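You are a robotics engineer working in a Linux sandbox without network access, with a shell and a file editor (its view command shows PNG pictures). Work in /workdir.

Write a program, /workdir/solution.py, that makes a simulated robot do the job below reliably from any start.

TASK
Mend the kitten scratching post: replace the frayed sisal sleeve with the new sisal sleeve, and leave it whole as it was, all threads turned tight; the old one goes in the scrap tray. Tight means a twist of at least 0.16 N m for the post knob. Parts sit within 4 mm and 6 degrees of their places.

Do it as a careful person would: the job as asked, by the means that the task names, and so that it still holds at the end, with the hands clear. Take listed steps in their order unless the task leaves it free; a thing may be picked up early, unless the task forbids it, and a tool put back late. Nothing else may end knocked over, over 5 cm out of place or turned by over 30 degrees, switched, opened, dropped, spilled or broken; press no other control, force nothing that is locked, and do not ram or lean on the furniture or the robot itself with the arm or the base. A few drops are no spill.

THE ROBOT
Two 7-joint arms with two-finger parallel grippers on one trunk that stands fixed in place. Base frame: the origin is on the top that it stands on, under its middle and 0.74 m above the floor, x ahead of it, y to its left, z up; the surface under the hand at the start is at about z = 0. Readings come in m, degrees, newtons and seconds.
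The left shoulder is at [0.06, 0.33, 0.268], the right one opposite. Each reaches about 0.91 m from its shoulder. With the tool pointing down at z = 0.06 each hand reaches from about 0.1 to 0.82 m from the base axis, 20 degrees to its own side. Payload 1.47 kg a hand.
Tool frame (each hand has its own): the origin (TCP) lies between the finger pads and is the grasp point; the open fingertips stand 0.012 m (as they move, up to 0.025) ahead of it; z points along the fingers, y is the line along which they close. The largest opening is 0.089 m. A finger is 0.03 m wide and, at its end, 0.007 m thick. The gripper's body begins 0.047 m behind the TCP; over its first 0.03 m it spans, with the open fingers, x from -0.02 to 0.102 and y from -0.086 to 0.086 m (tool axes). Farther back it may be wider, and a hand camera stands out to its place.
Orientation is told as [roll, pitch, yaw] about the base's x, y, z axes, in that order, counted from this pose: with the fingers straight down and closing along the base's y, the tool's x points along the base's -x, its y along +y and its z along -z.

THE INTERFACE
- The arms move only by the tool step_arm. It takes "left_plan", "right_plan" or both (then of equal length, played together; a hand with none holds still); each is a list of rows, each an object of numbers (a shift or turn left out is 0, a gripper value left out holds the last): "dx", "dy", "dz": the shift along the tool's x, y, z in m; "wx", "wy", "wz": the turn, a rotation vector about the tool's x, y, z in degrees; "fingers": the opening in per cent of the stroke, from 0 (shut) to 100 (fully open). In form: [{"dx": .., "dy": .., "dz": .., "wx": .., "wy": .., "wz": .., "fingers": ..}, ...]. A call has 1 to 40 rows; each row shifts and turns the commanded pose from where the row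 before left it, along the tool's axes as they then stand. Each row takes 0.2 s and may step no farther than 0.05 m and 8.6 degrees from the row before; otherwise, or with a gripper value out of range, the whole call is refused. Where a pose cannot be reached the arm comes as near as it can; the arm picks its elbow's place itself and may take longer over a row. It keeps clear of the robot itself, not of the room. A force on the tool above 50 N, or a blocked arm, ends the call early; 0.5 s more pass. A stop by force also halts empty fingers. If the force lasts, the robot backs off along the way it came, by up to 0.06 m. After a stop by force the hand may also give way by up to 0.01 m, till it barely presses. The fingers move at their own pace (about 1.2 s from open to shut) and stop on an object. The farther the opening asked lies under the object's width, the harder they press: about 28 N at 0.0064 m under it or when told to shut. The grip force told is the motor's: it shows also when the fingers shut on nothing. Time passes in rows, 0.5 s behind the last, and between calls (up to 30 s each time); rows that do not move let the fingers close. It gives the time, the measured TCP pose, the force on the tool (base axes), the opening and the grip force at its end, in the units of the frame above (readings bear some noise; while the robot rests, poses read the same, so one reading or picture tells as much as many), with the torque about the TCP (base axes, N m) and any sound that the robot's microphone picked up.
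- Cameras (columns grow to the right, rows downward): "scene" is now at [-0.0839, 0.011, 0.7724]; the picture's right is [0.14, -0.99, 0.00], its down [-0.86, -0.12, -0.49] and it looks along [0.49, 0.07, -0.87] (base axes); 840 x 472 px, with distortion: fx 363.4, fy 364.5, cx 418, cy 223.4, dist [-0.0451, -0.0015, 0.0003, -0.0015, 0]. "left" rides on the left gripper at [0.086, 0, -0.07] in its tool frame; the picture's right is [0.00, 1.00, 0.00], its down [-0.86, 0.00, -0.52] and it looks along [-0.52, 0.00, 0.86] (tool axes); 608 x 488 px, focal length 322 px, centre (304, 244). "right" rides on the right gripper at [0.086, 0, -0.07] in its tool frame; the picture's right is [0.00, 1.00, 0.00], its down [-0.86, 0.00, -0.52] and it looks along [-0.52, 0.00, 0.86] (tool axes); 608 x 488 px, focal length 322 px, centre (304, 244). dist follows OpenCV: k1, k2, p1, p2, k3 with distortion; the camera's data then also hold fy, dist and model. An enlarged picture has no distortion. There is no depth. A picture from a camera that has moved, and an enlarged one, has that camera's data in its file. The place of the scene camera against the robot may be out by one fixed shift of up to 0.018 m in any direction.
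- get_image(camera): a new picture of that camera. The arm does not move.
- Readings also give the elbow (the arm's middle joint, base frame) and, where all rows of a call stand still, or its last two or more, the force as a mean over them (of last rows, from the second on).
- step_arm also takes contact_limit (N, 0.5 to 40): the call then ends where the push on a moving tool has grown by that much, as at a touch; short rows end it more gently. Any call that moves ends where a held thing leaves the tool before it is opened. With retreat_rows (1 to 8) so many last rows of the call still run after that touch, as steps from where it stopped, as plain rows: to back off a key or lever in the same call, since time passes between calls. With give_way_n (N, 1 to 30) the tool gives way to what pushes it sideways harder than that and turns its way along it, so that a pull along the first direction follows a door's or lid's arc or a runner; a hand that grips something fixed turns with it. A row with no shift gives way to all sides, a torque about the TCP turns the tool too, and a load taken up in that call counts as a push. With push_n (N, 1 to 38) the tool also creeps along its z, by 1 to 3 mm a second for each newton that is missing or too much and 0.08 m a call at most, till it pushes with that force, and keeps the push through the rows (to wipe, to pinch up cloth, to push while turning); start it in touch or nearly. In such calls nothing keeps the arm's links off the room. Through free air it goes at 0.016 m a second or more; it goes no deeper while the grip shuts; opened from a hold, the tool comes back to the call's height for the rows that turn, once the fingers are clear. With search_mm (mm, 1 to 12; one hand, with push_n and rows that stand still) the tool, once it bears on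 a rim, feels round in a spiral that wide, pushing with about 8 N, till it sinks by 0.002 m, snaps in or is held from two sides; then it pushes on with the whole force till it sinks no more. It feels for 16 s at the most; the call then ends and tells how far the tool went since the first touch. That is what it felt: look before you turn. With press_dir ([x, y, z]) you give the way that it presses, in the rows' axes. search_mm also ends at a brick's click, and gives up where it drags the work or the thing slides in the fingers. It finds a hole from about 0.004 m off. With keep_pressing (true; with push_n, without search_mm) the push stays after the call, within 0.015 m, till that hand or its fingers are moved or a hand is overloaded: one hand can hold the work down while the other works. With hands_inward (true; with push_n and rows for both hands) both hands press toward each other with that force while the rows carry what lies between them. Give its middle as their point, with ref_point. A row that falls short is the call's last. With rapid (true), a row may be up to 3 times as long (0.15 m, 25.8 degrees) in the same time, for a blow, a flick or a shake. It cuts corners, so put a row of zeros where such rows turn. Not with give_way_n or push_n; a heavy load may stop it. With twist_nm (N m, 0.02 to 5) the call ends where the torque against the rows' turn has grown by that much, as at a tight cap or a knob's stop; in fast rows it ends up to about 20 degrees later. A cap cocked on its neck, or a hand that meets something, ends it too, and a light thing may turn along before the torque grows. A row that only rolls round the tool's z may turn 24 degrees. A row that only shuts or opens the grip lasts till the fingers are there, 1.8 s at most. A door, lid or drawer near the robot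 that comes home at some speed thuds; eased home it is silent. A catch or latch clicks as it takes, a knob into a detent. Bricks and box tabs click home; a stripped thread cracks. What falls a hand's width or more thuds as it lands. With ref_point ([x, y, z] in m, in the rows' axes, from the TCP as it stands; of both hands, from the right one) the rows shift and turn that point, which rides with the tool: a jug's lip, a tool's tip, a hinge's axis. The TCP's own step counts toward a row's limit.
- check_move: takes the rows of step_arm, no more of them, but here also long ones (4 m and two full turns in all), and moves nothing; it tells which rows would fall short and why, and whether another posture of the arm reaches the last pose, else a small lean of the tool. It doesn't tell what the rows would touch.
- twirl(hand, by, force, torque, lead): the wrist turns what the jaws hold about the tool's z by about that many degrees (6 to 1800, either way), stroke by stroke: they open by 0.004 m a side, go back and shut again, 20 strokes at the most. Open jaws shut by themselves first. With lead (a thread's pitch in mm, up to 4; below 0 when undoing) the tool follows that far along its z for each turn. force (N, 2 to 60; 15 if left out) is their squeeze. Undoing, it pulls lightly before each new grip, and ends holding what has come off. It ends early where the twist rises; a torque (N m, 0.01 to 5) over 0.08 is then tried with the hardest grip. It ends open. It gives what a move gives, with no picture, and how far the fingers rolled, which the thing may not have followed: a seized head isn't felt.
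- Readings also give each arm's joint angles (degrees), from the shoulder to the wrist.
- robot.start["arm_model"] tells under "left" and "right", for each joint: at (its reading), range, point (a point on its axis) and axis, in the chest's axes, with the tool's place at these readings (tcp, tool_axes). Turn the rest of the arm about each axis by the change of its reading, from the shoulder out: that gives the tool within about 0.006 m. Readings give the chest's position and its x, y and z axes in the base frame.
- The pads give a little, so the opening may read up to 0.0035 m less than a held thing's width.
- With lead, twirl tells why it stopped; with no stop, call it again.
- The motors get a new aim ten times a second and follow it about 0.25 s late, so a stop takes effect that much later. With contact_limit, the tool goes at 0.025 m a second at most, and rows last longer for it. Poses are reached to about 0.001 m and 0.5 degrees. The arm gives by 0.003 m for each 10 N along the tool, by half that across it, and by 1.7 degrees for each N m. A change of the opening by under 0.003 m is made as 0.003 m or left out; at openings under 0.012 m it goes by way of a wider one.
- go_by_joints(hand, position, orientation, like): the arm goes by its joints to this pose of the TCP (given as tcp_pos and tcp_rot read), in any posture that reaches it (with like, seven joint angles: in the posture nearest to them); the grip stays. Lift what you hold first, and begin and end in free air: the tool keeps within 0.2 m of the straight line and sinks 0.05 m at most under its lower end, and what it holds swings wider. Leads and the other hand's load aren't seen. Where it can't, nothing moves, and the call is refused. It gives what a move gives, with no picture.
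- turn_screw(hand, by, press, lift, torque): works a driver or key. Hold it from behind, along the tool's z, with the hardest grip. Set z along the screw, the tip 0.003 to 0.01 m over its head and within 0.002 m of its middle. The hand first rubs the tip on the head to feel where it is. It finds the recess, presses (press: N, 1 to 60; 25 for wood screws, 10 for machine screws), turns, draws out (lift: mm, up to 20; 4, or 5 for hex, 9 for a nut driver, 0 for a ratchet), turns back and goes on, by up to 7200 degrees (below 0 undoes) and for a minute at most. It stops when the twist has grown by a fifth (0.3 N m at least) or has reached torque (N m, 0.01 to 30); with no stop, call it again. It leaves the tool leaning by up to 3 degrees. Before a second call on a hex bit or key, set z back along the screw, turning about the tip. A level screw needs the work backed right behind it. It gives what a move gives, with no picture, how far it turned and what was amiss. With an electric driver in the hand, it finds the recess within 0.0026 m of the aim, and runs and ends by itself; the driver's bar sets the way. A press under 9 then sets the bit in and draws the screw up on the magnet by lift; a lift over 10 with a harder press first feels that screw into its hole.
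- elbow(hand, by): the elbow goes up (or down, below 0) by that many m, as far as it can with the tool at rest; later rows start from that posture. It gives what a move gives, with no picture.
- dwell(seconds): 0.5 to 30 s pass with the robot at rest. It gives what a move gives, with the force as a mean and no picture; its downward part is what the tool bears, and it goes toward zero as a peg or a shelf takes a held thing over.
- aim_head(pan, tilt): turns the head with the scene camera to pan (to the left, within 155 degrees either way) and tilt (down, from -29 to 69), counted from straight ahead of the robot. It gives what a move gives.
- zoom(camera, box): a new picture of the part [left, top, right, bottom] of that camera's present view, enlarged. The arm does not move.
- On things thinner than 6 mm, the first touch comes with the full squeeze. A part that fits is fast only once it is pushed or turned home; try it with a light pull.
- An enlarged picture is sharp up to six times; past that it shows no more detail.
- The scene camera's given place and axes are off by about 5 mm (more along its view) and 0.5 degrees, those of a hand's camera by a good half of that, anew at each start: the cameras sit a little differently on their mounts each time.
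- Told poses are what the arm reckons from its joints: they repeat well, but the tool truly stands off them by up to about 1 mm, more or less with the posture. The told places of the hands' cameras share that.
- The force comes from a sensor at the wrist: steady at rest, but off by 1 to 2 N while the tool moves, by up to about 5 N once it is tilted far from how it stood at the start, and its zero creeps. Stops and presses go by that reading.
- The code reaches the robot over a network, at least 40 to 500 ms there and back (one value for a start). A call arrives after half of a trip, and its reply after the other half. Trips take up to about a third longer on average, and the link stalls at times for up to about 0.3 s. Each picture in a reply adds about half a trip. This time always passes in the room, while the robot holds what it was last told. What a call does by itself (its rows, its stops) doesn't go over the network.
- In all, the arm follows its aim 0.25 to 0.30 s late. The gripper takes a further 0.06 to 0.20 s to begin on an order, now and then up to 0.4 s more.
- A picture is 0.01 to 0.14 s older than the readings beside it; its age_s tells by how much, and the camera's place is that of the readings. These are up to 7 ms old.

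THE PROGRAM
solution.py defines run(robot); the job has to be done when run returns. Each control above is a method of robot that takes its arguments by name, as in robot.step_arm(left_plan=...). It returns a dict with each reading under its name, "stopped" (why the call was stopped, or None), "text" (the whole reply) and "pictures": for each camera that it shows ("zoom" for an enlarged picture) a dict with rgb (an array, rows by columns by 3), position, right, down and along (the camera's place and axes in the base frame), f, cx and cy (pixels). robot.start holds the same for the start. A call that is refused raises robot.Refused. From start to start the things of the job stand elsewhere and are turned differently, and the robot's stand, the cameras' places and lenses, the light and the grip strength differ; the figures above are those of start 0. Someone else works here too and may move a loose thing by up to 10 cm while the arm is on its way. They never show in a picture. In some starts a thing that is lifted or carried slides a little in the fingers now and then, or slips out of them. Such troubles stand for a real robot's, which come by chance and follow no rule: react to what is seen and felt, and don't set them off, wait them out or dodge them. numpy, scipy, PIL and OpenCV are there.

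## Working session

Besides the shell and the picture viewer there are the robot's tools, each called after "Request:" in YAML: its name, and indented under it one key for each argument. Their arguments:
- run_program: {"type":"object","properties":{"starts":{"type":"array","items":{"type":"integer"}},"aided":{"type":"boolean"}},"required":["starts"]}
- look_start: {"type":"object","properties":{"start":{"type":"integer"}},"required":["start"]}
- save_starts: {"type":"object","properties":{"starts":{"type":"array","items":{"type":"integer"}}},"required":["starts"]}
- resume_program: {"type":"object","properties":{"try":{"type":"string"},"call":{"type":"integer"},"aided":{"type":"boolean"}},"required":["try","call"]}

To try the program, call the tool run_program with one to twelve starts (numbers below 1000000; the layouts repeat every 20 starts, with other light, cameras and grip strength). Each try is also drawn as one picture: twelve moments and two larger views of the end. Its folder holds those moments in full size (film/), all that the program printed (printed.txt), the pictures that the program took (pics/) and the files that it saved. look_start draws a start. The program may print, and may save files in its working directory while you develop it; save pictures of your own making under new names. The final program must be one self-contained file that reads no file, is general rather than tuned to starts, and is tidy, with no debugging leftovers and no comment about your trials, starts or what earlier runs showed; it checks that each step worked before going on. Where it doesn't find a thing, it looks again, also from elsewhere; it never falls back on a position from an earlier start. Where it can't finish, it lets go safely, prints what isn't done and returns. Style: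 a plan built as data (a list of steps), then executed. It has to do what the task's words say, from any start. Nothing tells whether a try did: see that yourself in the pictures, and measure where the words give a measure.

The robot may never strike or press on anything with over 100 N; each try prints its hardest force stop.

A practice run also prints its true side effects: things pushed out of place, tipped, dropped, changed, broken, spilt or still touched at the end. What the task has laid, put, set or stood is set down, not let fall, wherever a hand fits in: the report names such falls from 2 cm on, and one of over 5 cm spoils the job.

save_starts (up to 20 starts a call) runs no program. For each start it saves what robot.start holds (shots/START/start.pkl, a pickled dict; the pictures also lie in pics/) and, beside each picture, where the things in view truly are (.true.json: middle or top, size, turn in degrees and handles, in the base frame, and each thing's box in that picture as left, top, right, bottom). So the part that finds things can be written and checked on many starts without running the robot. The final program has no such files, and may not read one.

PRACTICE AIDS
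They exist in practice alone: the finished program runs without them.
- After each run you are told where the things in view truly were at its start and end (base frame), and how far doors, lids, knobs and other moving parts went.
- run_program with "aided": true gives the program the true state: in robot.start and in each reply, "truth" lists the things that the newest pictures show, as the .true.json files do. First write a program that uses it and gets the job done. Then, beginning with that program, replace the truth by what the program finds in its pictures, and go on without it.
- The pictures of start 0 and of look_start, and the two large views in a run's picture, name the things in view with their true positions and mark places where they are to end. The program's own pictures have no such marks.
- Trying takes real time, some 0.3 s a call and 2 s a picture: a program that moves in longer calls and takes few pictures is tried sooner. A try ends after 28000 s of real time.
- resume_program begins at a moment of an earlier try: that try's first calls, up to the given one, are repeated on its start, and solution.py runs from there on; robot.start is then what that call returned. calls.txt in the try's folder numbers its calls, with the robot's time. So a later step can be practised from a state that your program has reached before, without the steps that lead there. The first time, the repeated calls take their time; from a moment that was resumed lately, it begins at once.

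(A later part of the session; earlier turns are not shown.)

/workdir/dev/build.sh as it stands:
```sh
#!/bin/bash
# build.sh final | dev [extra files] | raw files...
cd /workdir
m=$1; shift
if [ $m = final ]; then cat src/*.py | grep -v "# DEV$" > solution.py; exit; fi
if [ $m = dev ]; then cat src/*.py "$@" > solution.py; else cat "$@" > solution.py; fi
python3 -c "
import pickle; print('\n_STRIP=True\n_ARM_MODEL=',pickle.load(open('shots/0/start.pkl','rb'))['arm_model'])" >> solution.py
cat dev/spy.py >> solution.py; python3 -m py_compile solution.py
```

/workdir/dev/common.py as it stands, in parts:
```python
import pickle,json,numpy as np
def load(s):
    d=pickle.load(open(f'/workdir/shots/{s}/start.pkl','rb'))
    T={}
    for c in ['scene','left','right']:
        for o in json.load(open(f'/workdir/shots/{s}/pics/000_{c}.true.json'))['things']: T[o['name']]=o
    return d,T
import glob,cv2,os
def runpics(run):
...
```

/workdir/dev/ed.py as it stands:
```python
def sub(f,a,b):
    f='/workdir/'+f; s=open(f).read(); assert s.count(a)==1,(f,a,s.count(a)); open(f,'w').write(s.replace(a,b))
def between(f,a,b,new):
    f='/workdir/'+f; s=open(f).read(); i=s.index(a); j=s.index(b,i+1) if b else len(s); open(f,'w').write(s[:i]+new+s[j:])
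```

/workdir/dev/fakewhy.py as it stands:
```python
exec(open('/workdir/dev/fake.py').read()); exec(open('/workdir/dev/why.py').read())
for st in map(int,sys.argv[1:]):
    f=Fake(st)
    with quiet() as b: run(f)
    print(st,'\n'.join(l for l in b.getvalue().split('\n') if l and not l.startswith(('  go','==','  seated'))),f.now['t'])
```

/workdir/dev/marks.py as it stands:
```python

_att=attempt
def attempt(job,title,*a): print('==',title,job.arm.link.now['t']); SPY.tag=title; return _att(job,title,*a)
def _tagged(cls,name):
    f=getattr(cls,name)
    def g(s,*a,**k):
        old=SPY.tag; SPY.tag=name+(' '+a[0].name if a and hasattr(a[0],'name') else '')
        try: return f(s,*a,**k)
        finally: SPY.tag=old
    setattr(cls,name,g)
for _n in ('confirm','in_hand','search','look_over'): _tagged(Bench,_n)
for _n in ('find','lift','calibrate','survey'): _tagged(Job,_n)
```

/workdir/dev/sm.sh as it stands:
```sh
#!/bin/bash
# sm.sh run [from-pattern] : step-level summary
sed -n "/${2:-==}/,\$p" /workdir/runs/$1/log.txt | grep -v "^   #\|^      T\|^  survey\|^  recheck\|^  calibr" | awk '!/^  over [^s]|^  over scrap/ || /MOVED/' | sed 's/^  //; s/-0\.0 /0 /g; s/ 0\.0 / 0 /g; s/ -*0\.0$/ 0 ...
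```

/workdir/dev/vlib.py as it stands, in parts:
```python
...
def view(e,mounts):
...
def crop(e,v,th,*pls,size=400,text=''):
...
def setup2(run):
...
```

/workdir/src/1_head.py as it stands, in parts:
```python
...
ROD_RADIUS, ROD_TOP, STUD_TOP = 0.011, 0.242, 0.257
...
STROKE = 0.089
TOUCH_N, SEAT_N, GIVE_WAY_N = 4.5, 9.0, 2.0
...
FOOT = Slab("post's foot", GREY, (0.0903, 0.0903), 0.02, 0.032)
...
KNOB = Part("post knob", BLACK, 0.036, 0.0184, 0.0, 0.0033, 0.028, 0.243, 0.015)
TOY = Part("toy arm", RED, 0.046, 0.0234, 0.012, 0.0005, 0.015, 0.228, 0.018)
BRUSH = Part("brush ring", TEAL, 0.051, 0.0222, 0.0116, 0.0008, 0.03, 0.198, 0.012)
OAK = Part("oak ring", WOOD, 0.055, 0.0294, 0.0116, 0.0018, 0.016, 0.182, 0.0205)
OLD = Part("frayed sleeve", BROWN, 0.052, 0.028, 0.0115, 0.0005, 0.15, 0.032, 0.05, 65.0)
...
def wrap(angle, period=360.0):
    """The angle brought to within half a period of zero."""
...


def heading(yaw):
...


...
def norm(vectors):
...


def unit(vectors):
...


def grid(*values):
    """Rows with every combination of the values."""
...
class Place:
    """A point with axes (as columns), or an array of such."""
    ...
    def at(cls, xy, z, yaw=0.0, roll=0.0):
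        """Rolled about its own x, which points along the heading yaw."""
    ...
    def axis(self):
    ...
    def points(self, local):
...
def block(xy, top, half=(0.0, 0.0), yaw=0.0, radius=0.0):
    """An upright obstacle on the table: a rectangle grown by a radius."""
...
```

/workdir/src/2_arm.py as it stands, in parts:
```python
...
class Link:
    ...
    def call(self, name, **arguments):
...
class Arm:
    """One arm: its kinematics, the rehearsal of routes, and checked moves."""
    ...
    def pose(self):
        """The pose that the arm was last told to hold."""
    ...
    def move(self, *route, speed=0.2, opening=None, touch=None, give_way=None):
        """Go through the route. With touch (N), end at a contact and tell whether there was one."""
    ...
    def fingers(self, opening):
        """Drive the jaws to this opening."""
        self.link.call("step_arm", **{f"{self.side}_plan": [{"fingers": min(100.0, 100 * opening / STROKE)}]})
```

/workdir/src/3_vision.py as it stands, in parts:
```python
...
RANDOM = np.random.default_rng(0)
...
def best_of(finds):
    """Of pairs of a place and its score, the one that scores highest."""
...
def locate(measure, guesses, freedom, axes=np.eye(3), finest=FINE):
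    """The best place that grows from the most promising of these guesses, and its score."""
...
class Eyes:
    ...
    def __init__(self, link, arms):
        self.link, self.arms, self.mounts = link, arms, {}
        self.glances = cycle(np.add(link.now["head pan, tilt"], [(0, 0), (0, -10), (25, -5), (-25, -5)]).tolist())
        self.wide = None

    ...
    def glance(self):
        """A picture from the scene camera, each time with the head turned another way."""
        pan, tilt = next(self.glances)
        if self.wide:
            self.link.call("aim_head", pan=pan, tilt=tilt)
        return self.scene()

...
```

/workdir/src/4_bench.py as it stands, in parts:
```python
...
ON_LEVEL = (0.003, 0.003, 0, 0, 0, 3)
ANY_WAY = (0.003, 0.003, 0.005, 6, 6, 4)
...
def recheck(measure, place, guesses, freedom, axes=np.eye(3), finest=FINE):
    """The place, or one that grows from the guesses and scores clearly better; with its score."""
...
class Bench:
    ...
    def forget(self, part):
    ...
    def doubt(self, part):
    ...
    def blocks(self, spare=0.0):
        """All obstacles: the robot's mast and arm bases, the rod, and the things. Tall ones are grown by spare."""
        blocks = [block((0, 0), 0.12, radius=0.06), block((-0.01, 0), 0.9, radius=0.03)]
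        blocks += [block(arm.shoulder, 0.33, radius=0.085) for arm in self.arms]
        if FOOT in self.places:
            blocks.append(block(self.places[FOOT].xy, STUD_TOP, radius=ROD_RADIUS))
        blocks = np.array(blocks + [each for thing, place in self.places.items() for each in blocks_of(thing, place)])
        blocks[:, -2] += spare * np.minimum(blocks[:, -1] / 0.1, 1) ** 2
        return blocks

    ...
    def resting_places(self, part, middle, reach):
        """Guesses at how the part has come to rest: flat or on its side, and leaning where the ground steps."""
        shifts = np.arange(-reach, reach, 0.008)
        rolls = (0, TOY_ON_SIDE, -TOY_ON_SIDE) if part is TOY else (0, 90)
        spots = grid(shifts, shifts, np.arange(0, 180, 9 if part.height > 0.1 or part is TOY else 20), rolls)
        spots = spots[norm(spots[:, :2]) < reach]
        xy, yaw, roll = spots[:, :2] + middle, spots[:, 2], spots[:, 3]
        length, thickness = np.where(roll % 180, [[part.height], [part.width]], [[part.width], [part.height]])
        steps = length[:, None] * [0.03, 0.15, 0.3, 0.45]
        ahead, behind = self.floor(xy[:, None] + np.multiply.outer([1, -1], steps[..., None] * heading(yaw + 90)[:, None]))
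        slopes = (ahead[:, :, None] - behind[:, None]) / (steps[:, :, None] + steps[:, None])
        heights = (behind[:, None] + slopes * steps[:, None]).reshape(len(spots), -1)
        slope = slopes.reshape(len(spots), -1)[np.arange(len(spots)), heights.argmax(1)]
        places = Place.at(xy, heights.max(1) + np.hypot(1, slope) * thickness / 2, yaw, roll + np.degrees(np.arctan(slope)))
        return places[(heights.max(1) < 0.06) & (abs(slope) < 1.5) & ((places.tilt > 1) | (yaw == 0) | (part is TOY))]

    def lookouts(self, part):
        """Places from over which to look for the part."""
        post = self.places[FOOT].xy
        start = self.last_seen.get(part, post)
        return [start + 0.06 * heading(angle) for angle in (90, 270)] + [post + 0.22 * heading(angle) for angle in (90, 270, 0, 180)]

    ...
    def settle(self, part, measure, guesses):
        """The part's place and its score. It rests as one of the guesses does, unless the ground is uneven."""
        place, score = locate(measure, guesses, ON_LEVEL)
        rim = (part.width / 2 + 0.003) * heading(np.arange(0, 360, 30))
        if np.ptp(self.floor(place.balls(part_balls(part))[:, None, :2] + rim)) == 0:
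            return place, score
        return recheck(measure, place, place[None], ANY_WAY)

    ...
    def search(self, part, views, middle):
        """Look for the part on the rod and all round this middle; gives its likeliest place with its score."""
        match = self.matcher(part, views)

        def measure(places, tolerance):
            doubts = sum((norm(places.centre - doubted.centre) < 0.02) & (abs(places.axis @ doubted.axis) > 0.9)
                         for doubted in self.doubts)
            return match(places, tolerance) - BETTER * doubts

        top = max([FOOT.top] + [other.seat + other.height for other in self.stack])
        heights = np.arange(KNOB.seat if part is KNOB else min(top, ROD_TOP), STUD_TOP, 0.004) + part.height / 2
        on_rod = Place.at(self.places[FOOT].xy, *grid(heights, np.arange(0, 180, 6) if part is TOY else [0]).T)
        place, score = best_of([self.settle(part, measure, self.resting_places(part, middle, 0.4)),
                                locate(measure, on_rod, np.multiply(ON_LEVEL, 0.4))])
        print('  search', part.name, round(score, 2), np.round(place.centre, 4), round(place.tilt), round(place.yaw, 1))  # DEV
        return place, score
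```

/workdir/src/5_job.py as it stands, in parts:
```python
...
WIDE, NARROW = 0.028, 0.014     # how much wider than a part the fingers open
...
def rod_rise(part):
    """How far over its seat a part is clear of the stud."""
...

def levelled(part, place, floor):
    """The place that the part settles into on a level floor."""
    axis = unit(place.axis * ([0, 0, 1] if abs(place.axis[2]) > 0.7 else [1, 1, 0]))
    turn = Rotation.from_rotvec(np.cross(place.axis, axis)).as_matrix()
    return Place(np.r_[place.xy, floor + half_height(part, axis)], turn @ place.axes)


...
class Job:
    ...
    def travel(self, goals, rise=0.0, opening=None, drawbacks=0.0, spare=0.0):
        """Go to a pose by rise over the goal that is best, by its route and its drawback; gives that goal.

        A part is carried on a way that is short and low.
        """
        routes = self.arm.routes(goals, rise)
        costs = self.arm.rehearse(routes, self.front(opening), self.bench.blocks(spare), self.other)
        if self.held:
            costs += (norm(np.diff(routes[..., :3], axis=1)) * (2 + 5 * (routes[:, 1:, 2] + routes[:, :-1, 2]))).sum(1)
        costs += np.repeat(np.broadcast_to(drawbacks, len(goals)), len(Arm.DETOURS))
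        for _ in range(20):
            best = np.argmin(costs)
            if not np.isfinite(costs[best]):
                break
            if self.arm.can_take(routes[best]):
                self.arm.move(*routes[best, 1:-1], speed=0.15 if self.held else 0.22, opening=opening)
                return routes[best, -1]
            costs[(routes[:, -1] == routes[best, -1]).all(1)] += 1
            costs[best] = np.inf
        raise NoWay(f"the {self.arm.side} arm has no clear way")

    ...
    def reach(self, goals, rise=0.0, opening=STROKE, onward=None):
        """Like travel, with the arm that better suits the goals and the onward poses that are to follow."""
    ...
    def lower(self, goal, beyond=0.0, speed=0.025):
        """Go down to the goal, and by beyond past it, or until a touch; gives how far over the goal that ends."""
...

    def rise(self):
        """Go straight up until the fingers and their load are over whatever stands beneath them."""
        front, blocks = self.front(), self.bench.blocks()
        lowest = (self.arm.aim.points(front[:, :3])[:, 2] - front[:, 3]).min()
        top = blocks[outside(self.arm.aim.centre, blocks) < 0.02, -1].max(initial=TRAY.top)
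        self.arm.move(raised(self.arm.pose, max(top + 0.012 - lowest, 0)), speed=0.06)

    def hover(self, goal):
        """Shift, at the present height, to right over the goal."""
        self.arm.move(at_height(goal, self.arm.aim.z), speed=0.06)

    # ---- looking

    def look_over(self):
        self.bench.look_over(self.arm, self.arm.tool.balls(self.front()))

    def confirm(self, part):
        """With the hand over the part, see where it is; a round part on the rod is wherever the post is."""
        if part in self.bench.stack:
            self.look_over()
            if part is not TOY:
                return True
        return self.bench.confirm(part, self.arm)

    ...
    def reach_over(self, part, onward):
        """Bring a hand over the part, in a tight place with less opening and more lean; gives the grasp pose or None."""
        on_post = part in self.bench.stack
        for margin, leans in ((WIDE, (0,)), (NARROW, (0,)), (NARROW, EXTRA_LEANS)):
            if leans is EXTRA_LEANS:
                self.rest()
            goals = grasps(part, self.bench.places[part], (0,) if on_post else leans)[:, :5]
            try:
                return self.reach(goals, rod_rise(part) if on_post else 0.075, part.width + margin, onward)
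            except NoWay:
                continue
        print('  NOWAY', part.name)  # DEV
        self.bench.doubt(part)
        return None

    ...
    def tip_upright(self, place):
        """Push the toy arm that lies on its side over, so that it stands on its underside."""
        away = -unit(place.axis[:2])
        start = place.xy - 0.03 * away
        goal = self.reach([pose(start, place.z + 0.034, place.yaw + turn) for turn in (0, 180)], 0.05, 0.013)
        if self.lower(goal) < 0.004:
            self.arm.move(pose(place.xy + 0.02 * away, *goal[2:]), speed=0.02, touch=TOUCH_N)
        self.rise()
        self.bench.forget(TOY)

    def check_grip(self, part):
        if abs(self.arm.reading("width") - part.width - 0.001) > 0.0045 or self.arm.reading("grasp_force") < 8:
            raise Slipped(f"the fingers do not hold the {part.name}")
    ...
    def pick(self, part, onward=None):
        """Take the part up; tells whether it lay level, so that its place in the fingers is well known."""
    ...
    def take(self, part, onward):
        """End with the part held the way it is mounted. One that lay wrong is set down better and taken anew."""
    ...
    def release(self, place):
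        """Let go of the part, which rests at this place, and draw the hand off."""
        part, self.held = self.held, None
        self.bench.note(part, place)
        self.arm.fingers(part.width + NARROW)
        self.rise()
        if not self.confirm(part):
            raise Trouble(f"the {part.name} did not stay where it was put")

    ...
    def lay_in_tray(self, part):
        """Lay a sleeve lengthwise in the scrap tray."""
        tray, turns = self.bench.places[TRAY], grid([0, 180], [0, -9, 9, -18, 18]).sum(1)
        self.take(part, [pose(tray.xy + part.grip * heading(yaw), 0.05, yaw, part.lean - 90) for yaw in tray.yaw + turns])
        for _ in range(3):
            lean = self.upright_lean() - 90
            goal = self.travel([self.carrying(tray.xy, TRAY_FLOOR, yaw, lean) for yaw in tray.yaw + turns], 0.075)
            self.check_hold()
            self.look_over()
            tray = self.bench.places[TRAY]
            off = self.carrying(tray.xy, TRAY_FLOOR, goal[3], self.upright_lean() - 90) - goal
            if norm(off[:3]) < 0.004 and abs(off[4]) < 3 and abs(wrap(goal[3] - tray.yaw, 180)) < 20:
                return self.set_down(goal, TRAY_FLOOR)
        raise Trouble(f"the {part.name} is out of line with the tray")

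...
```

```bash
cd /workdir && python3 - <<'E'
exec(open('/workdir/dev/ed.py').read())
B='src/4_bench.py'; J='src/5_job.py'
sub(B,"block((-0.01, 0), 0.9, radius=0.03)]","block((-0.1, 0), 0.9, (0.09, 0.005), radius=0.03)]")
sub(B,"        spots = spots[norm(spots[:, :2]) < reach]\n","        spots = spots[(norm(spots[:, :2]) < reach) & ((spots[:, :2] + middle)[:, 0] > 0.02) & (norm(spots[:, :2] + middle) > 0.09)]\n")
between(B,"    def lookouts","    # ---- looking",'''    def places_on_rod(self, part):
        """Guesses at how the part has slid down the rod, and at how it has caught aslant on the stud."""
        xy, turns = self.places[FOOT].xy, np.arange(0, 180, 9) if part is TOY else [0]
        top = max([FOOT.top] + [other.seat + other.height for other in self.stack])
        height, turn = grid(np.linspace(KNOB.seat, STUD_TOP, 5) if part is KNOB else [top], turns).T
        level = Place.at(xy, height + part.height / 2, turn)
        side, tilt, turn = grid(np.arange(0, 360, 30), [10, 20, 32], turns).T
        return level, Place.at(xy, ROD_TOP - 0.005, side, tilt) @ Place.at((0, 0), part.height / 2, turn - side)

    def lookouts(self, part):
        """Places from over which to look for the part."""
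        post = self.places[FOOT].xy
        near = self.last_seen.get(part, post) + 0.06 * heading([90, 270])
        return np.maximum(np.vstack([near, post + 0.22 * heading([90, 270, 0, 180])]), [0.18, -1])

''')
between(B,"        top = max([FOOT.top] + [other.seat + other.height for other in self.stack])\n        heights","        print('  search'",'''        level, aslant = self.places_on_rod(part)
        place, score = best_of([self.settle(part, measure, self.resting_places(part, middle, 0.4)),
                                locate(measure, level, np.multiply(ON_LEVEL, 0.4))])
        place, score = recheck(measure, place, aslant, ANY_WAY)
''')
sub(B,"+ rim)) == 0:","+ rim)) == 0 and abs(wrap(place.tilt, 90)) < 1:")
sub(J,'''            if part is not TOY:
                return True
''','''            if part is not TOY and self.bench.places[part].tilt < 1:
                return True
''')
sub(J,'''def levelled(''','''def viewing_rise(part):
    """From how far over its grasp pose the hand's camera has a good view of the part."""
    return 0.1 if part is OLD else 0.075


def levelled(''')
sub(J,"rod_rise(part) if on_post else 0.075","rod_rise(part) if on_post else viewing_rise(part)")
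sub(J,"    def rise(self):","    def rise(self, least=0.0):")
sub(J,"max(top + 0.012 - lowest, 0)","max(top + 0.012 - lowest, least)")
sub(J,'''        self.arm.fingers(part.width + NARROW)
        self.rise()
''','''        self.arm.fingers(part.width + NARROW)
        self.rise(0.0 if part in self.bench.stack else viewing_rise(part))
''')
sub(J,'''        costs += np.repeat(np.broadcast_to(drawbacks, len(goals)), len(Arm.DETOURS))
''','''        costs += np.repeat(drawbacks + 0.3 * RANDOM.random(len(goals)), len(Arm.DETOURS))
''')
sub(J,'''        away = -unit(place.axis[:2])
        start = place.xy - 0.03 * away
        goal = self.reach([pose(start, place.z + 0.034, place.yaw + turn) for turn in (0, 180)], 0.05, 0.013)
        if self.lower(goal) < 0.004:
            self.arm.move(pose(place.xy + 0.02 * away, *goal[2:]), speed=0.02, touch=TOUCH_N)
        self.rise()
        self.bench.forget(TOY)
''','''        away = -unit(place.axis[:2])
        start = place.xy - 0.03 * away
        try:
            goal = self.reach([pose(start, place.z + 0.034, place.yaw + turn) for turn in (0, 180)], 0.05, 0.013)
            if self.lower(goal) < 0.004:
                self.arm.move(pose(place.xy + 0.02 * away, *goal[2:]), speed=0.02, touch=TOUCH_N)
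            self.rise()
        finally:
            self.bench.doubt(TOY)
''')
sub(J,"        self.take(part, [pose(tray.xy + part.grip","        self.pick(part, [pose(tray.xy + part.grip")
sub('src/2_arm.py','''        self.link.call("step_arm", **{f"{self.side}_plan": [{"fingers": min(100.0, 100 * opening / STROKE)}]})
''','''        rows = [{"fingers": min(100.0, 100 * opening / STROKE)}]
        if self.link.call("step_arm", **{f"{self.side}_plan": rows})["stopped"]:
            self.aim = self.tool
''')
E
cat > /tmp/t.py <<'E'
exec(open('/workdir/dev/vlib.py').read())
for run in sys.argv[1:]:
    L,b=setup2(run)
    for p in (OLD,OAK,BRUSH,TOY,KNOB): b.forget(p)
    I=[i for i,e in enumerate(L) if e['tag']=='find toy arm' and e['truth']['toy arm'].get('tilt',0) in range(10,60)][:2]
    V=[view(L[i],b.eyes.mounts) for i in I]; print(run,I,L[I[1]]['truth']['toy arm'],b.places[FOOT].xy)
    t0=time.time(); pl,sc=b.search(TOY,V,b.places[FOOT].xy); print(time.time()-t0,pl.axis,pl.points(np.array([[0,0,.0125]])))
    cv2.imwrite('/tmp/m.png',np.hstack([crop(L[i],v,TOY,pl) for i,v in zip(I,V)]))
E
OMP_NUM_THREADS=1 python3 /tmp/t.py 018_start11 018_start19
```

```text
018_start11 [175, 176] {'name': 'toy arm', 'centre': [0.298, 0.074, 0.252], 'size': [0.16, 0.046, 0.04], 'yaw': -3.0, 'tilt': 27, 'foot_top_z': [0.198, 0.306]} [0.29 0.07]
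  recheck 0.16 0.18 0.6 2.1 3.9 | 0.0 -5.7 3.0
  recheck 0.16 0.57 -139.1 233.3 219.4 | 13.9 25.9 -33.6
  search toy arm 0.57 [0.292 0.071 0.241] 26 -2.6
8.892034530639648 [0.377 0.215 0.901] [[0.296 0.074 0.253]]
018_start19 [102, 103] {'name': 'toy arm', 'centre': [0.3, 0.07, 0.253], 'size': [0.16, 0.046, 0.04], 'yaw': -151.0, 'tilt': 27, 'foot_top_z': [0.198, 0.308]} [0.29 0.07]
  recheck 0.16 0.20 3.5 -2.5 -1.3 | -6.5 1.3 -5.4
  recheck 0.16 0.58 -125.3 97.9 218.9 | 91.4 100.7 -42.3
  search toy arm 0.58 [0.293 0.07  0.242] 28 28.6
11.450916051864624 [ 0.463 -0.007  0.886] [[0.299 0.07  0.253]]
```

View /tmp/m.png

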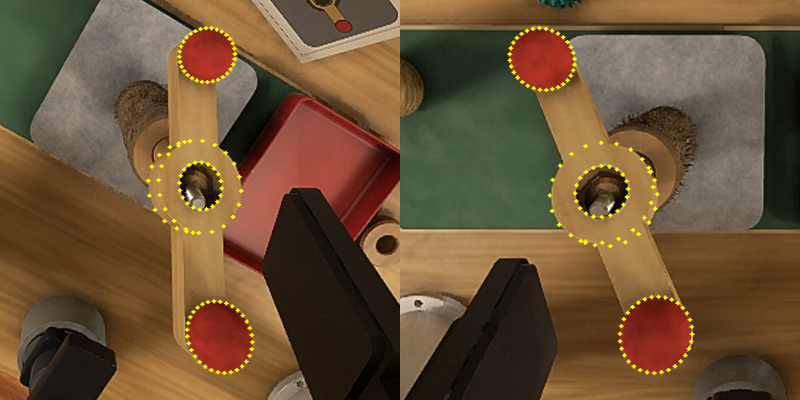

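```bash
cd /workdir && python3 - <<'E'
exec(open('/workdir/dev/ed.py').read())
sub('src/3_vision.py',"[(0, 0), (0, -10), (25, -5), (-25, -5)]","[(0, -7), (0, 0), (25, -5), (-25, -5)]")
sub('src/3_vision.py','''        if self.wide:
            self.link.call("aim_head", pan=pan, tilt=tilt)
''','''        self.link.call("aim_head", pan=pan, tilt=tilt)
''')
E
cat dev/fakeall.sh; dev/fakeall.sh 2>&1 | tail -25 | cut -c1-200
```

```text
export OMP_NUM_THREADS=1; cd /workdir
(python3 dev/fakewhy.py 0 1 2 3 4 5 6 7 8 9 > /tmp/fa &  python3 dev/fakewhy.py 10 11 12 13 14 15 16 17 18 19 > /tmp/fb; wait); cat /tmp/fa /tmp/fb | sed 's/The scratching post is mended./ok/' | cut -c1-150 | paste -s -d'|'
bash: line 295: dev/fakeall.sh: Permission denied
```

```bash
cd /workdir && bash dev/fakeall.sh 2>&1 | tail -25 | cut -c1-1500; dev/build.sh dev dev/marks.py
```

```text
0 ok 294.4|1 ok 287.4|2 ok 308.2|3   untwist|ok 284.8|4 ok 292.8|5 ok 293.6|6 ok 296.4|7   untwist|  untwist|ok 324.0|8 ok 312.6|9 ok 297.6|10 ok 291.6|11 ok 284.0|12 ok 295.8|13   untwist|ok 295.4|14 ok 298.0|15 ok 283.6|16   untwist|ok 309.8|17   untwist|ok 294.4|18 ok 303.8|19 ok 295.0
```

Request:
run_program:
  starts: [21,23,25,27,28,30,32,33,34,36,37,38]
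  aided: true

```text
start 21: the program ran to its end; ended at 1081 s after 335 calls; force stops 0; side effects: none; picture: runs/019_start21/film.png
truly, at the start (base frame, m): new sisal sleeve middle [0.248, 0.255, 0.085], turned 156.0 degrees; oak ring middle [0.29, 0.07, 0.19], turned -90.0 degrees; grooming brush ring middle [0.29, 0.07, 0.213], turned -90.0 degrees; toy arm middle [0.29, 0.07, 0.248], turned -90.0 degrees; post knob middle [0.29, 0.07, 0.257], turned -90.0 degrees; frayed sisal sleeve middle [0.29, 0.07, 0.107], turned -90.0 degrees; scrap tray inside top [0.29, -0.128, 0.014], turned -90.0 degrees; scrap tray middle [0.29, -0.128, 0.026], turned -90.0 degrees
truly, at the end (base frame, m): new sisal sleeve middle [0.289, 0.071, 0.107], turned -132.0 degrees; oak ring middle [0.289, 0.071, 0.19], turned 104.0 degrees; grooming brush ring middle [0.29, 0.07, 0.213], turned -53.0 degrees; toy arm middle [0.289, 0.071, 0.248], turned -89.0 degrees; post knob middle [0.29, 0.07, 0.257], turned -95.0 degrees; frayed sisal sleeve middle [0.29, -0.128, 0.04], turned -99.0 degrees; scrap tray inside top [0.29, -0.128, 0.014], turned -90.0 degrees
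lay the oak ring aside: the oak ring did not stay where it was put
put the oak ring back: the fingers do not get round the oak ring
The scratching post is mended. real 1491 s

start 23: the program ran to its end; ended at 960 s after 313 calls; force stops 0; side effects: none; picture: runs/019_start23/film.png
truly, at the start (base frame, m): new sisal sleeve middle [0.219, 0.322, 0.085], turned 96.0 degrees; oak ring middle [0.24, 0.17, 0.19], turned -90.0 degrees; grooming brush ring middle [0.24, 0.17, 0.213], turned -90.0 degrees; toy arm middle [0.24, 0.17, 0.248], turned -90.0 degrees; post knob middle [0.24, 0.17, 0.257], turned -90.0 degrees; frayed sisal sleeve middle [0.24, 0.17, 0.107], turned -90.0 degrees; scrap tray inside top [0.24, -0.028, 0.014], turned -90.0 degrees; scratching post leaflet middle [0.508, 0.151, 0.133], turned -81.0 degrees; kitten post foot middle [0.24, 0.17, 0.133], turned -90.0 degrees; scrap tray middle [0.24, -0.028, 0.026], turned -90.0 degrees; mending board middle [0.24, 0.17, 0.005], turned -90.0 degrees
truly, at the end (base frame, m): new sisal sleeve middle [0.241, 0.17, 0.107], turned 27.0 degrees; oak ring middle [0.241, 0.171, 0.19], turned -16.0 degrees; grooming brush ring middle [0.241, 0.171, 0.213], turned 156.0 degrees; toy arm middle [0.241, 0.172, 0.248], turned -90.0 degrees; post knob middle [0.24, 0.171, 0.257], turned 131.0 degrees; frayed sisal sleeve middle [0.241, -0.029, 0.04], turned 90.0 degrees; scrap tray inside top [0.24, -0.028, 0.014], turned -90.0 degrees
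put the new sleeve on: the fingers do not hold the new sleeve
screw the post knob on tight: the fingers do not hold the post knob
The scratching post is mended. real 1386 s

start 25: the program ran to its end; ended at 970 s after 296 calls; force stops 0; side effects: none; picture: runs/019_start25/film.png
truly, at the start (base frame, m): new sisal sleeve middle [0.23, 0.224, 0.085], turned -173.0 degrees; oak ring middle [0.29, 0.07, 0.19], turned -90.0 degrees; grooming brush ring middle [0.29, 0.07, 0.213], turned -90.0 degrees; toy arm middle [0.29, 0.07, 0.248], turned -90.0 degrees; post knob middle [0.29, 0.07, 0.257], turned -90.0 degrees; frayed sisal sleeve middle [0.29, 0.07, 0.107], turned -90.0 degrees; scrap tray inside top [0.29, -0.128, 0.014], turned -90.0 degrees
truly, at the end (base frame, m): new sisal sleeve middle [0.289, 0.071, 0.107], turned -141.0 degrees; oak ring middle [0.29, 0.071, 0.19], turned 52.0 degrees; grooming brush ring middle [0.29, 0.071, 0.213], turned -126.0 degrees; toy arm middle [0.291, 0.07, 0.248], turned -90.0 degrees; post knob middle [0.29, 0.07, 0.257], turned 69.0 degrees; frayed sisal sleeve middle [0.29, -0.129, 0.04], turned -90.0 degrees; scrap tray inside top [0.29, -0.128, 0.014], turned -90.0 degrees
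The scratching post is mended. real 1392 s

start 27: the program ran to its end; ended at 1808 s after 389 calls; force stops 0; side effects: none; picture: runs/019_start27/film.png
truly, at the start (base frame, m): new sisal sleeve middle [0.21, 0.293, 0.085], turned 123.0 degrees; oak ring middle [0.29, 0.12, 0.19], turned -90.0 degrees; grooming brush ring middle [0.29, 0.12, 0.213], turned -90.0 degrees; toy arm middle [0.29, 0.12, 0.248], turned -90.0 degrees; post knob middle [0.29, 0.12, 0.257], turned -90.0 degrees; frayed sisal sleeve middle [0.29, 0.12, 0.107], turned -90.0 degrees; scrap tray inside top [0.29, -0.078, 0.014], turned -90.0 degrees
truly, at the end (base frame, m): new sisal sleeve middle [0.291, 0.124, 0.107], turned 145.0 degrees; oak ring middle [0.291, 0.124, 0.19], turned -159.0 degrees; grooming brush ring middle [0.291, 0.124, 0.213], turned 93.0 degrees; toy arm middle [0.291, 0.124, 0.248], turned -89.0 degrees; post knob middle [0.291, 0.123, 0.257], turned -5.0 degrees; frayed sisal sleeve middle [0.29, -0.077, 0.04], turned -90.0 degrees; scrap tray inside top [0.29, -0.078, 0.014], turned -90.0 degrees
screw the post knob on tight: the post knob has jammed above its seat
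screw the post knob on tight: the post knob has jammed above its seat
The scratching post is mended. real 2667 s

start 28: the program ran to its end; ended at 951 s after 286 calls; force stops 0; side effects: none; picture: runs/019_start28/film.png
truly, at the start (base frame, m): new sisal sleeve middle [0.244, 0.221, 0.085], turned -45.0 degrees; oak ring middle [0.29, 0.07, 0.19], turned -90.0 degrees; grooming brush ring middle [0.29, 0.07, 0.213], turned -90.0 degrees; toy arm middle [0.29, 0.07, 0.248], turned -90.0 degrees; post knob middle [0.29, 0.07, 0.257], turned -90.0 degrees; frayed sisal sleeve middle [0.29, 0.07, 0.107], turned -90.0 degrees; scrap tray inside top [0.29, -0.128, 0.014], turned -90.0 degrees
truly, at the end (base frame, m): new sisal sleeve middle [0.29, 0.069, 0.107], turned -2.0 degrees; oak ring middle [0.291, 0.069, 0.19], turned -154.0 degrees; grooming brush ring middle [0.29, 0.069, 0.213], turned -50.0 degrees; toy arm middle [0.291, 0.069, 0.248], turned -90.0 degrees; post knob middle [0.29, 0.069, 0.257], turned -91.0 degrees; frayed sisal sleeve middle [0.29, -0.128, 0.04], turned -89.0 degrees; scrap tray inside top [0.29, -0.128, 0.014], turned -90.0 degrees
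The scratching post is mended. real 1388 s

start 30: the program ran to its end; ended at 954 s after 290 calls; force stops 0; side effects: none; picture: runs/019_start30/film.png
truly, at the start (base frame, m): new sisal sleeve middle [0.311, 0.247, 0.085], turned -64.0 degrees; oak ring middle [0.29, 0.07, 0.19], turned -90.0 degrees; grooming brush ring middle [0.29, 0.07, 0.213], turned -90.0 degrees; toy arm middle [0.29, 0.07, 0.248], turned -90.0 degrees; post knob middle [0.29, 0.07, 0.257], turned -90.0 degrees; frayed sisal sleeve middle [0.29, 0.07, 0.107], turned -90.0 degrees; scrap tray inside top [0.29, -0.128, 0.014], turned -90.0 degrees; scratching post leaflet middle [0.56, 0.114, 0.133], turned -83.0 degrees; kitten post foot middle [0.29, 0.07, 0.133], turned -90.0 degrees; scrap tray middle [0.29, -0.128, 0.026], turned -90.0 degrees; mending board middle [0.29, 0.07, 0.005], turned -90.0 degrees
truly, at the end (base frame, m): new sisal sleeve middle [0.289, 0.071, 0.107], turned -139.0 degrees; oak ring middle [0.291, 0.071, 0.19], turned 15.0 degrees; grooming brush ring middle [0.29, 0.071, 0.213], turned 125.0 degrees; toy arm middle [0.291, 0.07, 0.248], turned -90.0 degrees; post knob middle [0.29, 0.07, 0.257], turned -42.0 degrees; frayed sisal sleeve middle [0.29, -0.125, 0.04], turned -90.0 degrees; scrap tray inside top [0.29, -0.128, 0.014], turned -90.0 degrees
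The scratching post is mended. real 1385 s

start 32: the program ran to its end; ended at 916 s after 288 calls; force stops 0; side effects: none; picture: runs/019_start32/film.png
truly, at the start (base frame, m): new sisal sleeve middle [0.228, 0.211, 0.085], turned -40.0 degrees; oak ring middle [0.29, 0.07, 0.19], turned -90.0 degrees; grooming brush ring middle [0.29, 0.07, 0.213], turned -90.0 degrees; toy arm middle [0.29, 0.07, 0.248], turned -90.0 degrees; post knob middle [0.29, 0.07, 0.257], turned -90.0 degrees; frayed sisal sleeve middle [0.29, 0.07, 0.107], turned -90.0 degrees; scrap tray inside top [0.29, -0.128, 0.014], turned -90.0 degrees; scrap tray middle [0.29, -0.128, 0.026], turned -90.0 degrees; scratching post leaflet middle [0.599, 0.065, 0.133], turned -95.0 degrees; kitten post foot middle [0.29, 0.07, 0.133], turned -90.0 degrees
truly, at the end (base frame, m): new sisal sleeve middle [0.29, 0.069, 0.107], turned -22.0 degrees; oak ring middle [0.291, 0.07, 0.19], turned 118.0 degrees; grooming brush ring middle [0.29, 0.07, 0.213], turned 13.0 degrees; toy arm middle [0.291, 0.07, 0.248], turned -90.0 degrees; post knob middle [0.29, 0.07, 0.257], turned 136.0 degrees; frayed sisal sleeve middle [0.292, -0.128, 0.04], turned -90.0 degrees; scrap tray inside top [0.29, -0.128, 0.014], turned -90.0 degrees
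The scratching post is mended. real 1339 s

start 33: the program ran to its end; ended at 856 s after 277 calls; force stops 0; side effects: none; picture: runs/019_start33/film.png
truly, at the start (base frame, m): new sisal sleeve middle [0.22, 0.257, 0.085], turned -110.0 degrees; oak ring middle [0.29, 0.07, 0.19], turned -90.0 degrees; grooming brush ring middle [0.29, 0.07, 0.213], turned -90.0 degrees; toy arm middle [0.29, 0.07, 0.248], turned -90.0 degrees; post knob middle [0.29, 0.07, 0.257], turned -90.0 degrees; frayed sisal sleeve middle [0.29, 0.07, 0.107], turned -90.0 degrees; scrap tray inside top [0.29, -0.128, 0.014], turned -90.0 degrees; kitten post foot middle [0.29, 0.07, 0.133], turned -90.0 degrees
truly, at the end (base frame, m): new sisal sleeve middle [0.29, 0.07, 0.107], turned -48.0 degrees; oak ring middle [0.29, 0.069, 0.19], turned -121.0 degrees; grooming brush ring middle [0.29, 0.069, 0.213], turned 53.0 degrees; toy arm middle [0.289, 0.07, 0.248], turned -90.0 degrees; post knob middle [0.29, 0.07, 0.257], turned -90.0 degrees; frayed sisal sleeve middle [0.293, -0.127, 0.04], turned -90.0 degrees; scrap tray inside top [0.29, -0.128, 0.014], turned -90.0 degrees
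The scratching post is mended. real 1280 s

start 34: the program ran to its end; ended at 965 s after 284 calls; force stops 0; side effects: none; picture: runs/019_start34/film.png
truly, at the start (base frame, m): new sisal sleeve middle [0.313, 0.162, 0.085], turned -73.0 degrees; oak ring middle [0.29, 0.02, 0.19], turned -90.0 degrees; grooming brush ring middle [0.29, 0.02, 0.213], turned -90.0 degrees; toy arm middle [0.29, 0.02, 0.248], turned -90.0 degrees; post knob middle [0.29, 0.02, 0.257], turned -90.0 degrees; frayed sisal sleeve middle [0.29, 0.02, 0.107], turned -90.0 degrees; scrap tray inside top [0.29, -0.178, 0.014], turned -90.0 degrees; scratching post leaflet middle [0.562, 0.132, 0.133], turned -103.0 degrees
truly, at the end (base frame, m): new sisal sleeve middle [0.29, 0.02, 0.107], turned -75.0 degrees; oak ring middle [0.29, 0.02, 0.19], turned 45.0 degrees; grooming brush ring middle [0.29, 0.02, 0.213], turned -162.0 degrees; toy arm middle [0.291, 0.02, 0.248], turned -91.0 degrees; post knob middle [0.29, 0.02, 0.257], turned 68.0 degrees; frayed sisal sleeve middle [0.291, -0.178, 0.04], turned -99.0 degrees; scrap tray inside top [0.29, -0.178, 0.014], turned -90.0 degrees
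The scratching post is mended. real 1403 s

start 36: the program ran to its end; ended at 1819 s after 411 calls; force stops 0; side effects: none; picture: runs/019_start36/film.png
truly, at the start (base frame, m): new sisal sleeve middle [0.229, 0.301, 0.085], turned 41.0 degrees; oak ring middle [0.29, 0.12, 0.19], turned -90.0 degrees; grooming brush ring middle [0.29, 0.12, 0.213], turned -90.0 degrees; toy arm middle [0.29, 0.12, 0.248], turned -90.0 degrees; post knob middle [0.29, 0.12, 0.257], turned -90.0 degrees; frayed sisal sleeve middle [0.29, 0.12, 0.107], turned -90.0 degrees; scrap tray inside top [0.29, -0.078, 0.014], turned -90.0 degrees; scratching post leaflet middle [0.548, 0.081, 0.133], turned -98.0 degrees; kitten post foot middle [0.29, 0.12, 0.133], turned -90.0 degrees; scrap tray middle [0.29, -0.078, 0.026], turned -90.0 degrees; mending board middle [0.29, 0.12, 0.005], turned -90.0 degrees
truly, at the end (base frame, m): new sisal sleeve middle [0.289, 0.125, 0.107], turned 76.0 degrees; oak ring middle [0.289, 0.125, 0.19], turned -52.0 degrees; grooming brush ring middle [0.289, 0.125, 0.213], turned -164.0 degrees; toy arm middle [0.29, 0.125, 0.248], turned -91.0 degrees; post knob middle [0.29, 0.125, 0.257], turned -52.0 degrees; frayed sisal sleeve middle [0.29, -0.078, 0.04], turned -90.0 degrees; scrap tray inside top [0.29, -0.077, 0.014], turned -90.0 degrees
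screw the post knob on tight: the post knob has jammed above its seat
screw the post knob on tight: the toy arm has turned with the post knob
The scratching post is mended. real 2649 s

start 37: the program ran to its end; ended at 930 s after 293 calls; force stops 0; side effects: none; picture: runs/019_start37/film.png
truly, at the start (base frame, m): new sisal sleeve middle [0.276, 0.215, 0.085], turned -43.0 degrees; oak ring middle [0.29, 0.07, 0.19], turned -90.0 degrees; grooming brush ring middle [0.29, 0.07, 0.213], turned -90.0 degrees; toy arm middle [0.29, 0.07, 0.248], turned -90.0 degrees; post knob middle [0.29, 0.07, 0.257], turned -90.0 degrees; frayed sisal sleeve middle [0.29, 0.07, 0.107], turned -90.0 degrees; scrap tray inside top [0.29, -0.128, 0.014], turned -90.0 degrees; scrap tray middle [0.29, -0.128, 0.026], turned -90.0 degrees; scratching post leaflet middle [0.563, 0.097, 0.133], turned -92.0 degrees; kitten post foot middle [0.29, 0.07, 0.133], turned -90.0 degrees
truly, at the end (base frame, m): new sisal sleeve middle [0.29, 0.07, 0.107], turned -18.0 degrees; oak ring middle [0.29, 0.069, 0.19], turned -66.0 degrees; grooming brush ring middle [0.29, 0.07, 0.213], turned -166.0 degrees; toy arm middle [0.29, 0.07, 0.248], turned -90.0 degrees; post knob middle [0.29, 0.07, 0.257], turned -82.0 degrees; frayed sisal sleeve middle [0.29, -0.129, 0.04], turned 90.0 degrees; scrap tray inside top [0.29, -0.128, 0.014], turned -90.0 degrees
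The scratching post is mended. real 1370 s

start 38: the program ran to its end; ended at 961 s after 287 calls; force stops 0; side effects: none; picture: runs/019_start38/film.png
truly, at the start (base frame, m): new sisal sleeve middle [0.25, 0.217, 0.085], turned 65.0 degrees; oak ring middle [0.29, 0.07, 0.19], turned -90.0 degrees; grooming brush ring middle [0.29, 0.07, 0.213], turned -90.0 degrees; toy arm middle [0.29, 0.07, 0.248], turned -90.0 degrees; post knob middle [0.29, 0.07, 0.257], turned -90.0 degrees; frayed sisal sleeve middle [0.29, 0.07, 0.107], turned -90.0 degrees; scrap tray inside top [0.29, -0.128, 0.014], turned -90.0 degrees
truly, at the end (base frame, m): new sisal sleeve middle [0.291, 0.07, 0.107], turned 96.0 degrees; oak ring middle [0.291, 0.069, 0.19], turned -161.0 degrees; grooming brush ring middle [0.291, 0.07, 0.213], turned -44.0 degrees; toy arm middle [0.291, 0.07, 0.248], turned -90.0 degrees; post knob middle [0.29, 0.07, 0.257], turned 75.0 degrees; frayed sisal sleeve middle [0.293, -0.127, 0.04], turned -90.0 degrees; scrap tray inside top [0.29, -0.128, 0.014], turned -90.0 degrees
The scratching post is mended. real 1397 s
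```

```bash
cd /workdir; cp -r src /tmp/src_019; bash dev/sm.sh 019_start27 "screw the post knob on"; bash dev/sm.sh 019_start36 "screw the post knob on";  sed -n '/== screw the post knob on/,$p' runs/019_start27/log.txt | grep -v "check every\|pic[0-9]" | sed -n '12,42p' | sed 's/ q \[[^]]*\]//' | cut -c1-330
```

```text
== screw the post knob on tight 750.8: {c .48 [ .3612 -.1939 .014 ] 0 -92.9} {hole -.01 facing .88} {seated .1} {screw the post knob on tight: the post knob has jammed above its seat}
== let go safely 961.7:
== screw the post knob on tight 964.3: {over post's foot .51 .70 -.7 1.8 -.1 MOVED} {c .48 [.4239 .3011 .014 ] 0 31.5} {hole .00 facing .88} {c .47 [.4242 .3013 .014 ] 0 33.8} {hole .00 facing .88} {seated 0} {screw the post knob on tight: the post knob has jammed above its seat}
== let go safely 1379.8:
== screw the post knob on tight 1382.4: {over post's foot .48 .68 1.0 1.2 .4 MOVED} {c .5 [.4237 .2999 .014 ] 0 29.1} {hole .01 facing .88} {c .5 [.4237 .2999 .014 ] 0 30.3} {hole -.02 facing .88} {seated -.1} {over seat .39 [.1 .5 .1]} {c .61 [.2906 .1237 .2355] 0 91.2}
== take the hands clear 1794.6: {The scratching post is mended.}

== screw the post knob on tight 706.9: {c .51 [ .2213 -.1946 .014 ] 0 95.3} {hole .02 facing .89} {seated -.1} {screw the post knob on tight: the post knob has jammed above its seat}
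== let go safely 916.9:
== screw the post knob on tight 919.5: {over post's foot .57 .71 -.1 1.0 .1 MOVED} {c .49 [ .2211 -.1943 .014 ] 0 92.2} {hole -.02 facing .89} {c .46 [ .2209 -.1944 .014 ] 0 92.6} {hole .01 facing .89} {seated -.8} {over seat .45 [ .1 1. -1.7]} {over post's foot .39 .66 -1.0 3.1 -1.6 MOVED} {c .47 [.2946 .1247 .2469] 10 122.2} {screw the post knob on tight: the toy arm has turned with the post knob}
== let go safely 1325.3:
== screw the post knob on tight 1331.2: {c .48 [.4249 .2854 .014 ] 0 30.7} {hole -.00 facing .89} {c .61 [.2891 .1251 .2358] 2 119.4} {c .59 [.2891 .125 .2358] 2 119.5} {seated 1.2} {c .58 [.2896 .1248 .2355] 0 88.2} {c .42 [.4238 .2847 .014 ] 0 27.2} {hole -.00 facing .88} {seated -.2} {over seat .41 [.4 .3 1.3]} {over post's foot .47 .65 1.0 2.0 1.0 MOVED} {c .57 [.2907 .1255 .2355] 0 89.0}
== take the hands clear 1805.8: {The scratching post is mended.}
  recheck 0.67 0.74 0.4 0.0 -1.1 | -0.0 0.2 -0.0
      T post knob [0.36, -0.193, 0.076] -91.0 0
   #279 step_ l t785.6 [0.291, 0.1189, 0.3231] [0.0, -0.1, 117.5] F [-0.2, 0.4, -0.2] w 0.0381 28.1 
      T post knob [0.291, 0.119, 0.307] -60.0 0
  recheck 0.65 0.67 -0.3 0.0 -0.3 | 0.0 0.7 0.0
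  over leaflet 0.26 0.29 1.2 -0.5 -0.1 
  over scrap tray 0.46 0.52 0.4 -1.4 -0.4 
  over post's foot 0.60 0.68 -0.7 0.8 -0.0 
   #283 step_ l t790.0 [0.2912, 0.1184, 0.3233] [-0.1, -0.1, 117.4] F [-0.3, 0.3, -0.3] w 0.0381 27.9 
   #284 step_ l t792.2 [0.2908, 0.1184, 0.2895] [-0.1, -0.1, 117.4] F [-0.3, 0.5, -0.4] w 0.0381 27.4 
      T post knob [0.291, 0.119, 0.274] -60.0 0
   #285 step_ l t793.2 [0.2909, 0.1184, 0.2897] [-0.1, -0.1, 117.4] F [-0.4, 0.6, -0.1] w 0.0381 27.7 
   #286 step_ l t795.4 [0.2908, 0.1188, 0.2843] [-0.1, -0.1, 117.4] F [-0.6, 0.8, -0.5] w 0.0381 28.1 stopped in row 7 (left hand): TOUCH
      T post knob [0.291, 0.119, 0.268] -60.0 0
   #287 step_ l t796.8 [0.2907, 0.1186, 0.2883] [-0.1, -0.1, 117.4] F [-0.4, 0.6, -0.2] w 0.0381 27.5 
      T post knob [0.29, 0.119, 0.272] -60.0 0
   #288 step_ l t797.8 [0.2892, 0.1195, 0.2893] [0.5, 0.3, 117.5] F [-0.3, 0.6, -0.1] w 0.0381 28.1 
      T post knob [0.289, 0.12, 0.273] -60.0 1
   #289 step_ l t800.0 [0.2901, 0.1194, 0.2799] [0.0, 0.4, 117.4] F [1.7, -1.3, -0.4] w 0.0381 28.3 stopped in row 7 (left hand): TOUCH
      T post knob [0.29, 0.12, 0.264] -60.0 0
  seated 0.1
   #290 twirl l t868.6 [0.2898, 0.1202, 0.2789] [0.5, 0.2, -93.9] F [-0.2, 0.7, -0.1] w 0.057 0.0  fingers rolled: 1110.0 strokes: 7
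      T new sisal sleeve [0.29, 0.121, 0.107] 144.0 0
      T oak ring [0.29, 0.121, 0.19] -160.0 0
      T grooming brush ring [0.29, 0.121, 0.213] 92.0 0
      T toy arm [0.29, 0.121, 0.248] -89.0 0
      T post knob [0.29, 0.12, 0.26] -90.0 0
   #291 twirl l t933.9 [0.2903, 0.1206, 0.2776] [0.3, -0.4, -94.9] F [-0.3, 0.5, 0.1] w 0.057 0.1  fingers rolled: 900.0 strokes: 6
      T grooming brush ring [0.291, 0.121, 0.213] 92.0 0
      T post knob [0.29, 0.121, 0.257] 90.0 0
      T kitten post foot [0.29, 0.121, 0.133] -90.0 0
```

```bash
cd /workdir && for r in runs/019_*; do echo "# $r"; sed -n '/== screw the post knob on/,$p' $r/log.txt | grep -v "^      T" | grep -B1 "seated\| twirl " | grep "^   #" | grep "twirl\|TOUCH" | python3 -c "
import sys,re
out=[]
for l in sys.stdin:
    m=re.search(r'#\d+ (\w+) (\w) t\S+ \[(.*?)\] \[(.*?)\] F \[(.*?)\]',l); p=eval(m[3]); r=re.search(r'rolled: (\S+)',l)
    k='T' if 'TOUCH' in l else 'off' if 'come off' in l else 'tight' if 'rose to' in l else ''
    if r and float(r[1])<0 and k!='off': continue
    out.append('%s %.1f,%.1f,%.1f %s%s'%(m[2],1000*p[0],1000*p[1],1000*p[2],k,' %d'%float(r[1]) if r else ''))
print(' | '.join(out))"; done
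```

```text
# runs/019_start21
r 289.9,70.1,277.8 T | r 289.6,70.4,274.3  1080 | r 289.8,69.6,272.2  900 | r 289.9,70.4,272.2 tight 171
# runs/019_start23
l 239.7,170.6,278.9 T | l 239.7,170.6,274.7  1130 | l 240.7,170.9,272.0  900 | l 241.1,171.2,271.8 tight 133
# runs/019_start25
r 290.2,69.9,279.0 T | r 290.0,70.0,275.9  1110 | r 289.6,69.8,274.7  910 | r 290.9,69.5,273.8 tight 111
# runs/019_start27
l 290.1,119.4,279.9 T | l 289.8,120.2,278.9  1110 | l 290.3,120.6,277.6  900 | l 290.3,120.9,277.6 tight 132 | l 290.2,121.1,285.7 off -540 | l 290.4,120.3,279.1 T | l 291.0,121.9,277.5  1110 | l 291.0,121.9,276.2  900 | l 290.8,122.1,276.0 tight 132 | l 290.5,122.0,285.1 off -540 | l 290.7,122.2,278.6 T | l 291.0,123.0,276.4  1110 | l 291.4,122.9,273.9  900 | l 291.8,123.0,273.6 tight 132
# runs/019_start28
r 290.1,69.0,279.3 T | r 290.3,69.4,276.6  1080 | r 290.1,69.0,274.7  890 | r 290.8,70.2,273.3 tight 368
# runs/019_start30
l 289.9,70.6,281.7 T | l 290.2,69.9,278.3  1040 | l 290.1,70.4,274.9  900 | l 289.7,70.1,273.4 tight 310
# runs/019_start32
r 290.0,70.3,278.9 T | r 289.7,70.3,274.7  1070 | r 290.0,70.4,271.2  900 | r 290.0,70.2,270.6 tight 189
# runs/019_start33
r 289.2,69.3,277.7 T | r 289.6,69.5,274.4  1070 | r 289.5,70.4,271.5  900 | r 289.7,70.4,271.1 tight 183
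# runs/019_start34
r 289.7,19.4,278.2 T | r 289.7,19.2,274.1  1120 | r 290.1,20.2,271.9  900 | r 289.8,20.0,271.6 tight 125
# runs/019_start36
l 290.2,121.3,278.5 T | l 289.8,120.6,276.4  1110 | l 290.2,121.2,275.4  900 | l 291.5,121.3,275.1 tight 144 | l 289.6,121.8,286.6 off -360 | l 290.4,121.4,276.3  1120 | l 290.7,121.1,273.8  900 | l 290.2,123.0,273.8 tight 133 | l 289.0,124.6,287.2 off -540 | l 289.6,124.0,253.3 T | l 289.0,124.2,278.5 T | l 289.3,124.4,275.7  1110 | l 290.9,125.7,273.9  900 | l 289.9,125.5,274.3 tight 133
# runs/019_start37
r 289.4,69.6,278.9 T | r 289.6,69.9,275.9  1080 | r 289.5,69.6,272.9  890 | r 289.6,69.9,272.0 tight 183
# runs/019_start38
r 289.4,69.3,279.1 T | r 289.5,70.0,275.4  1080 | r 289.7,69.7,272.7  890 | r 290.0,69.8,272.3 tight 133
```

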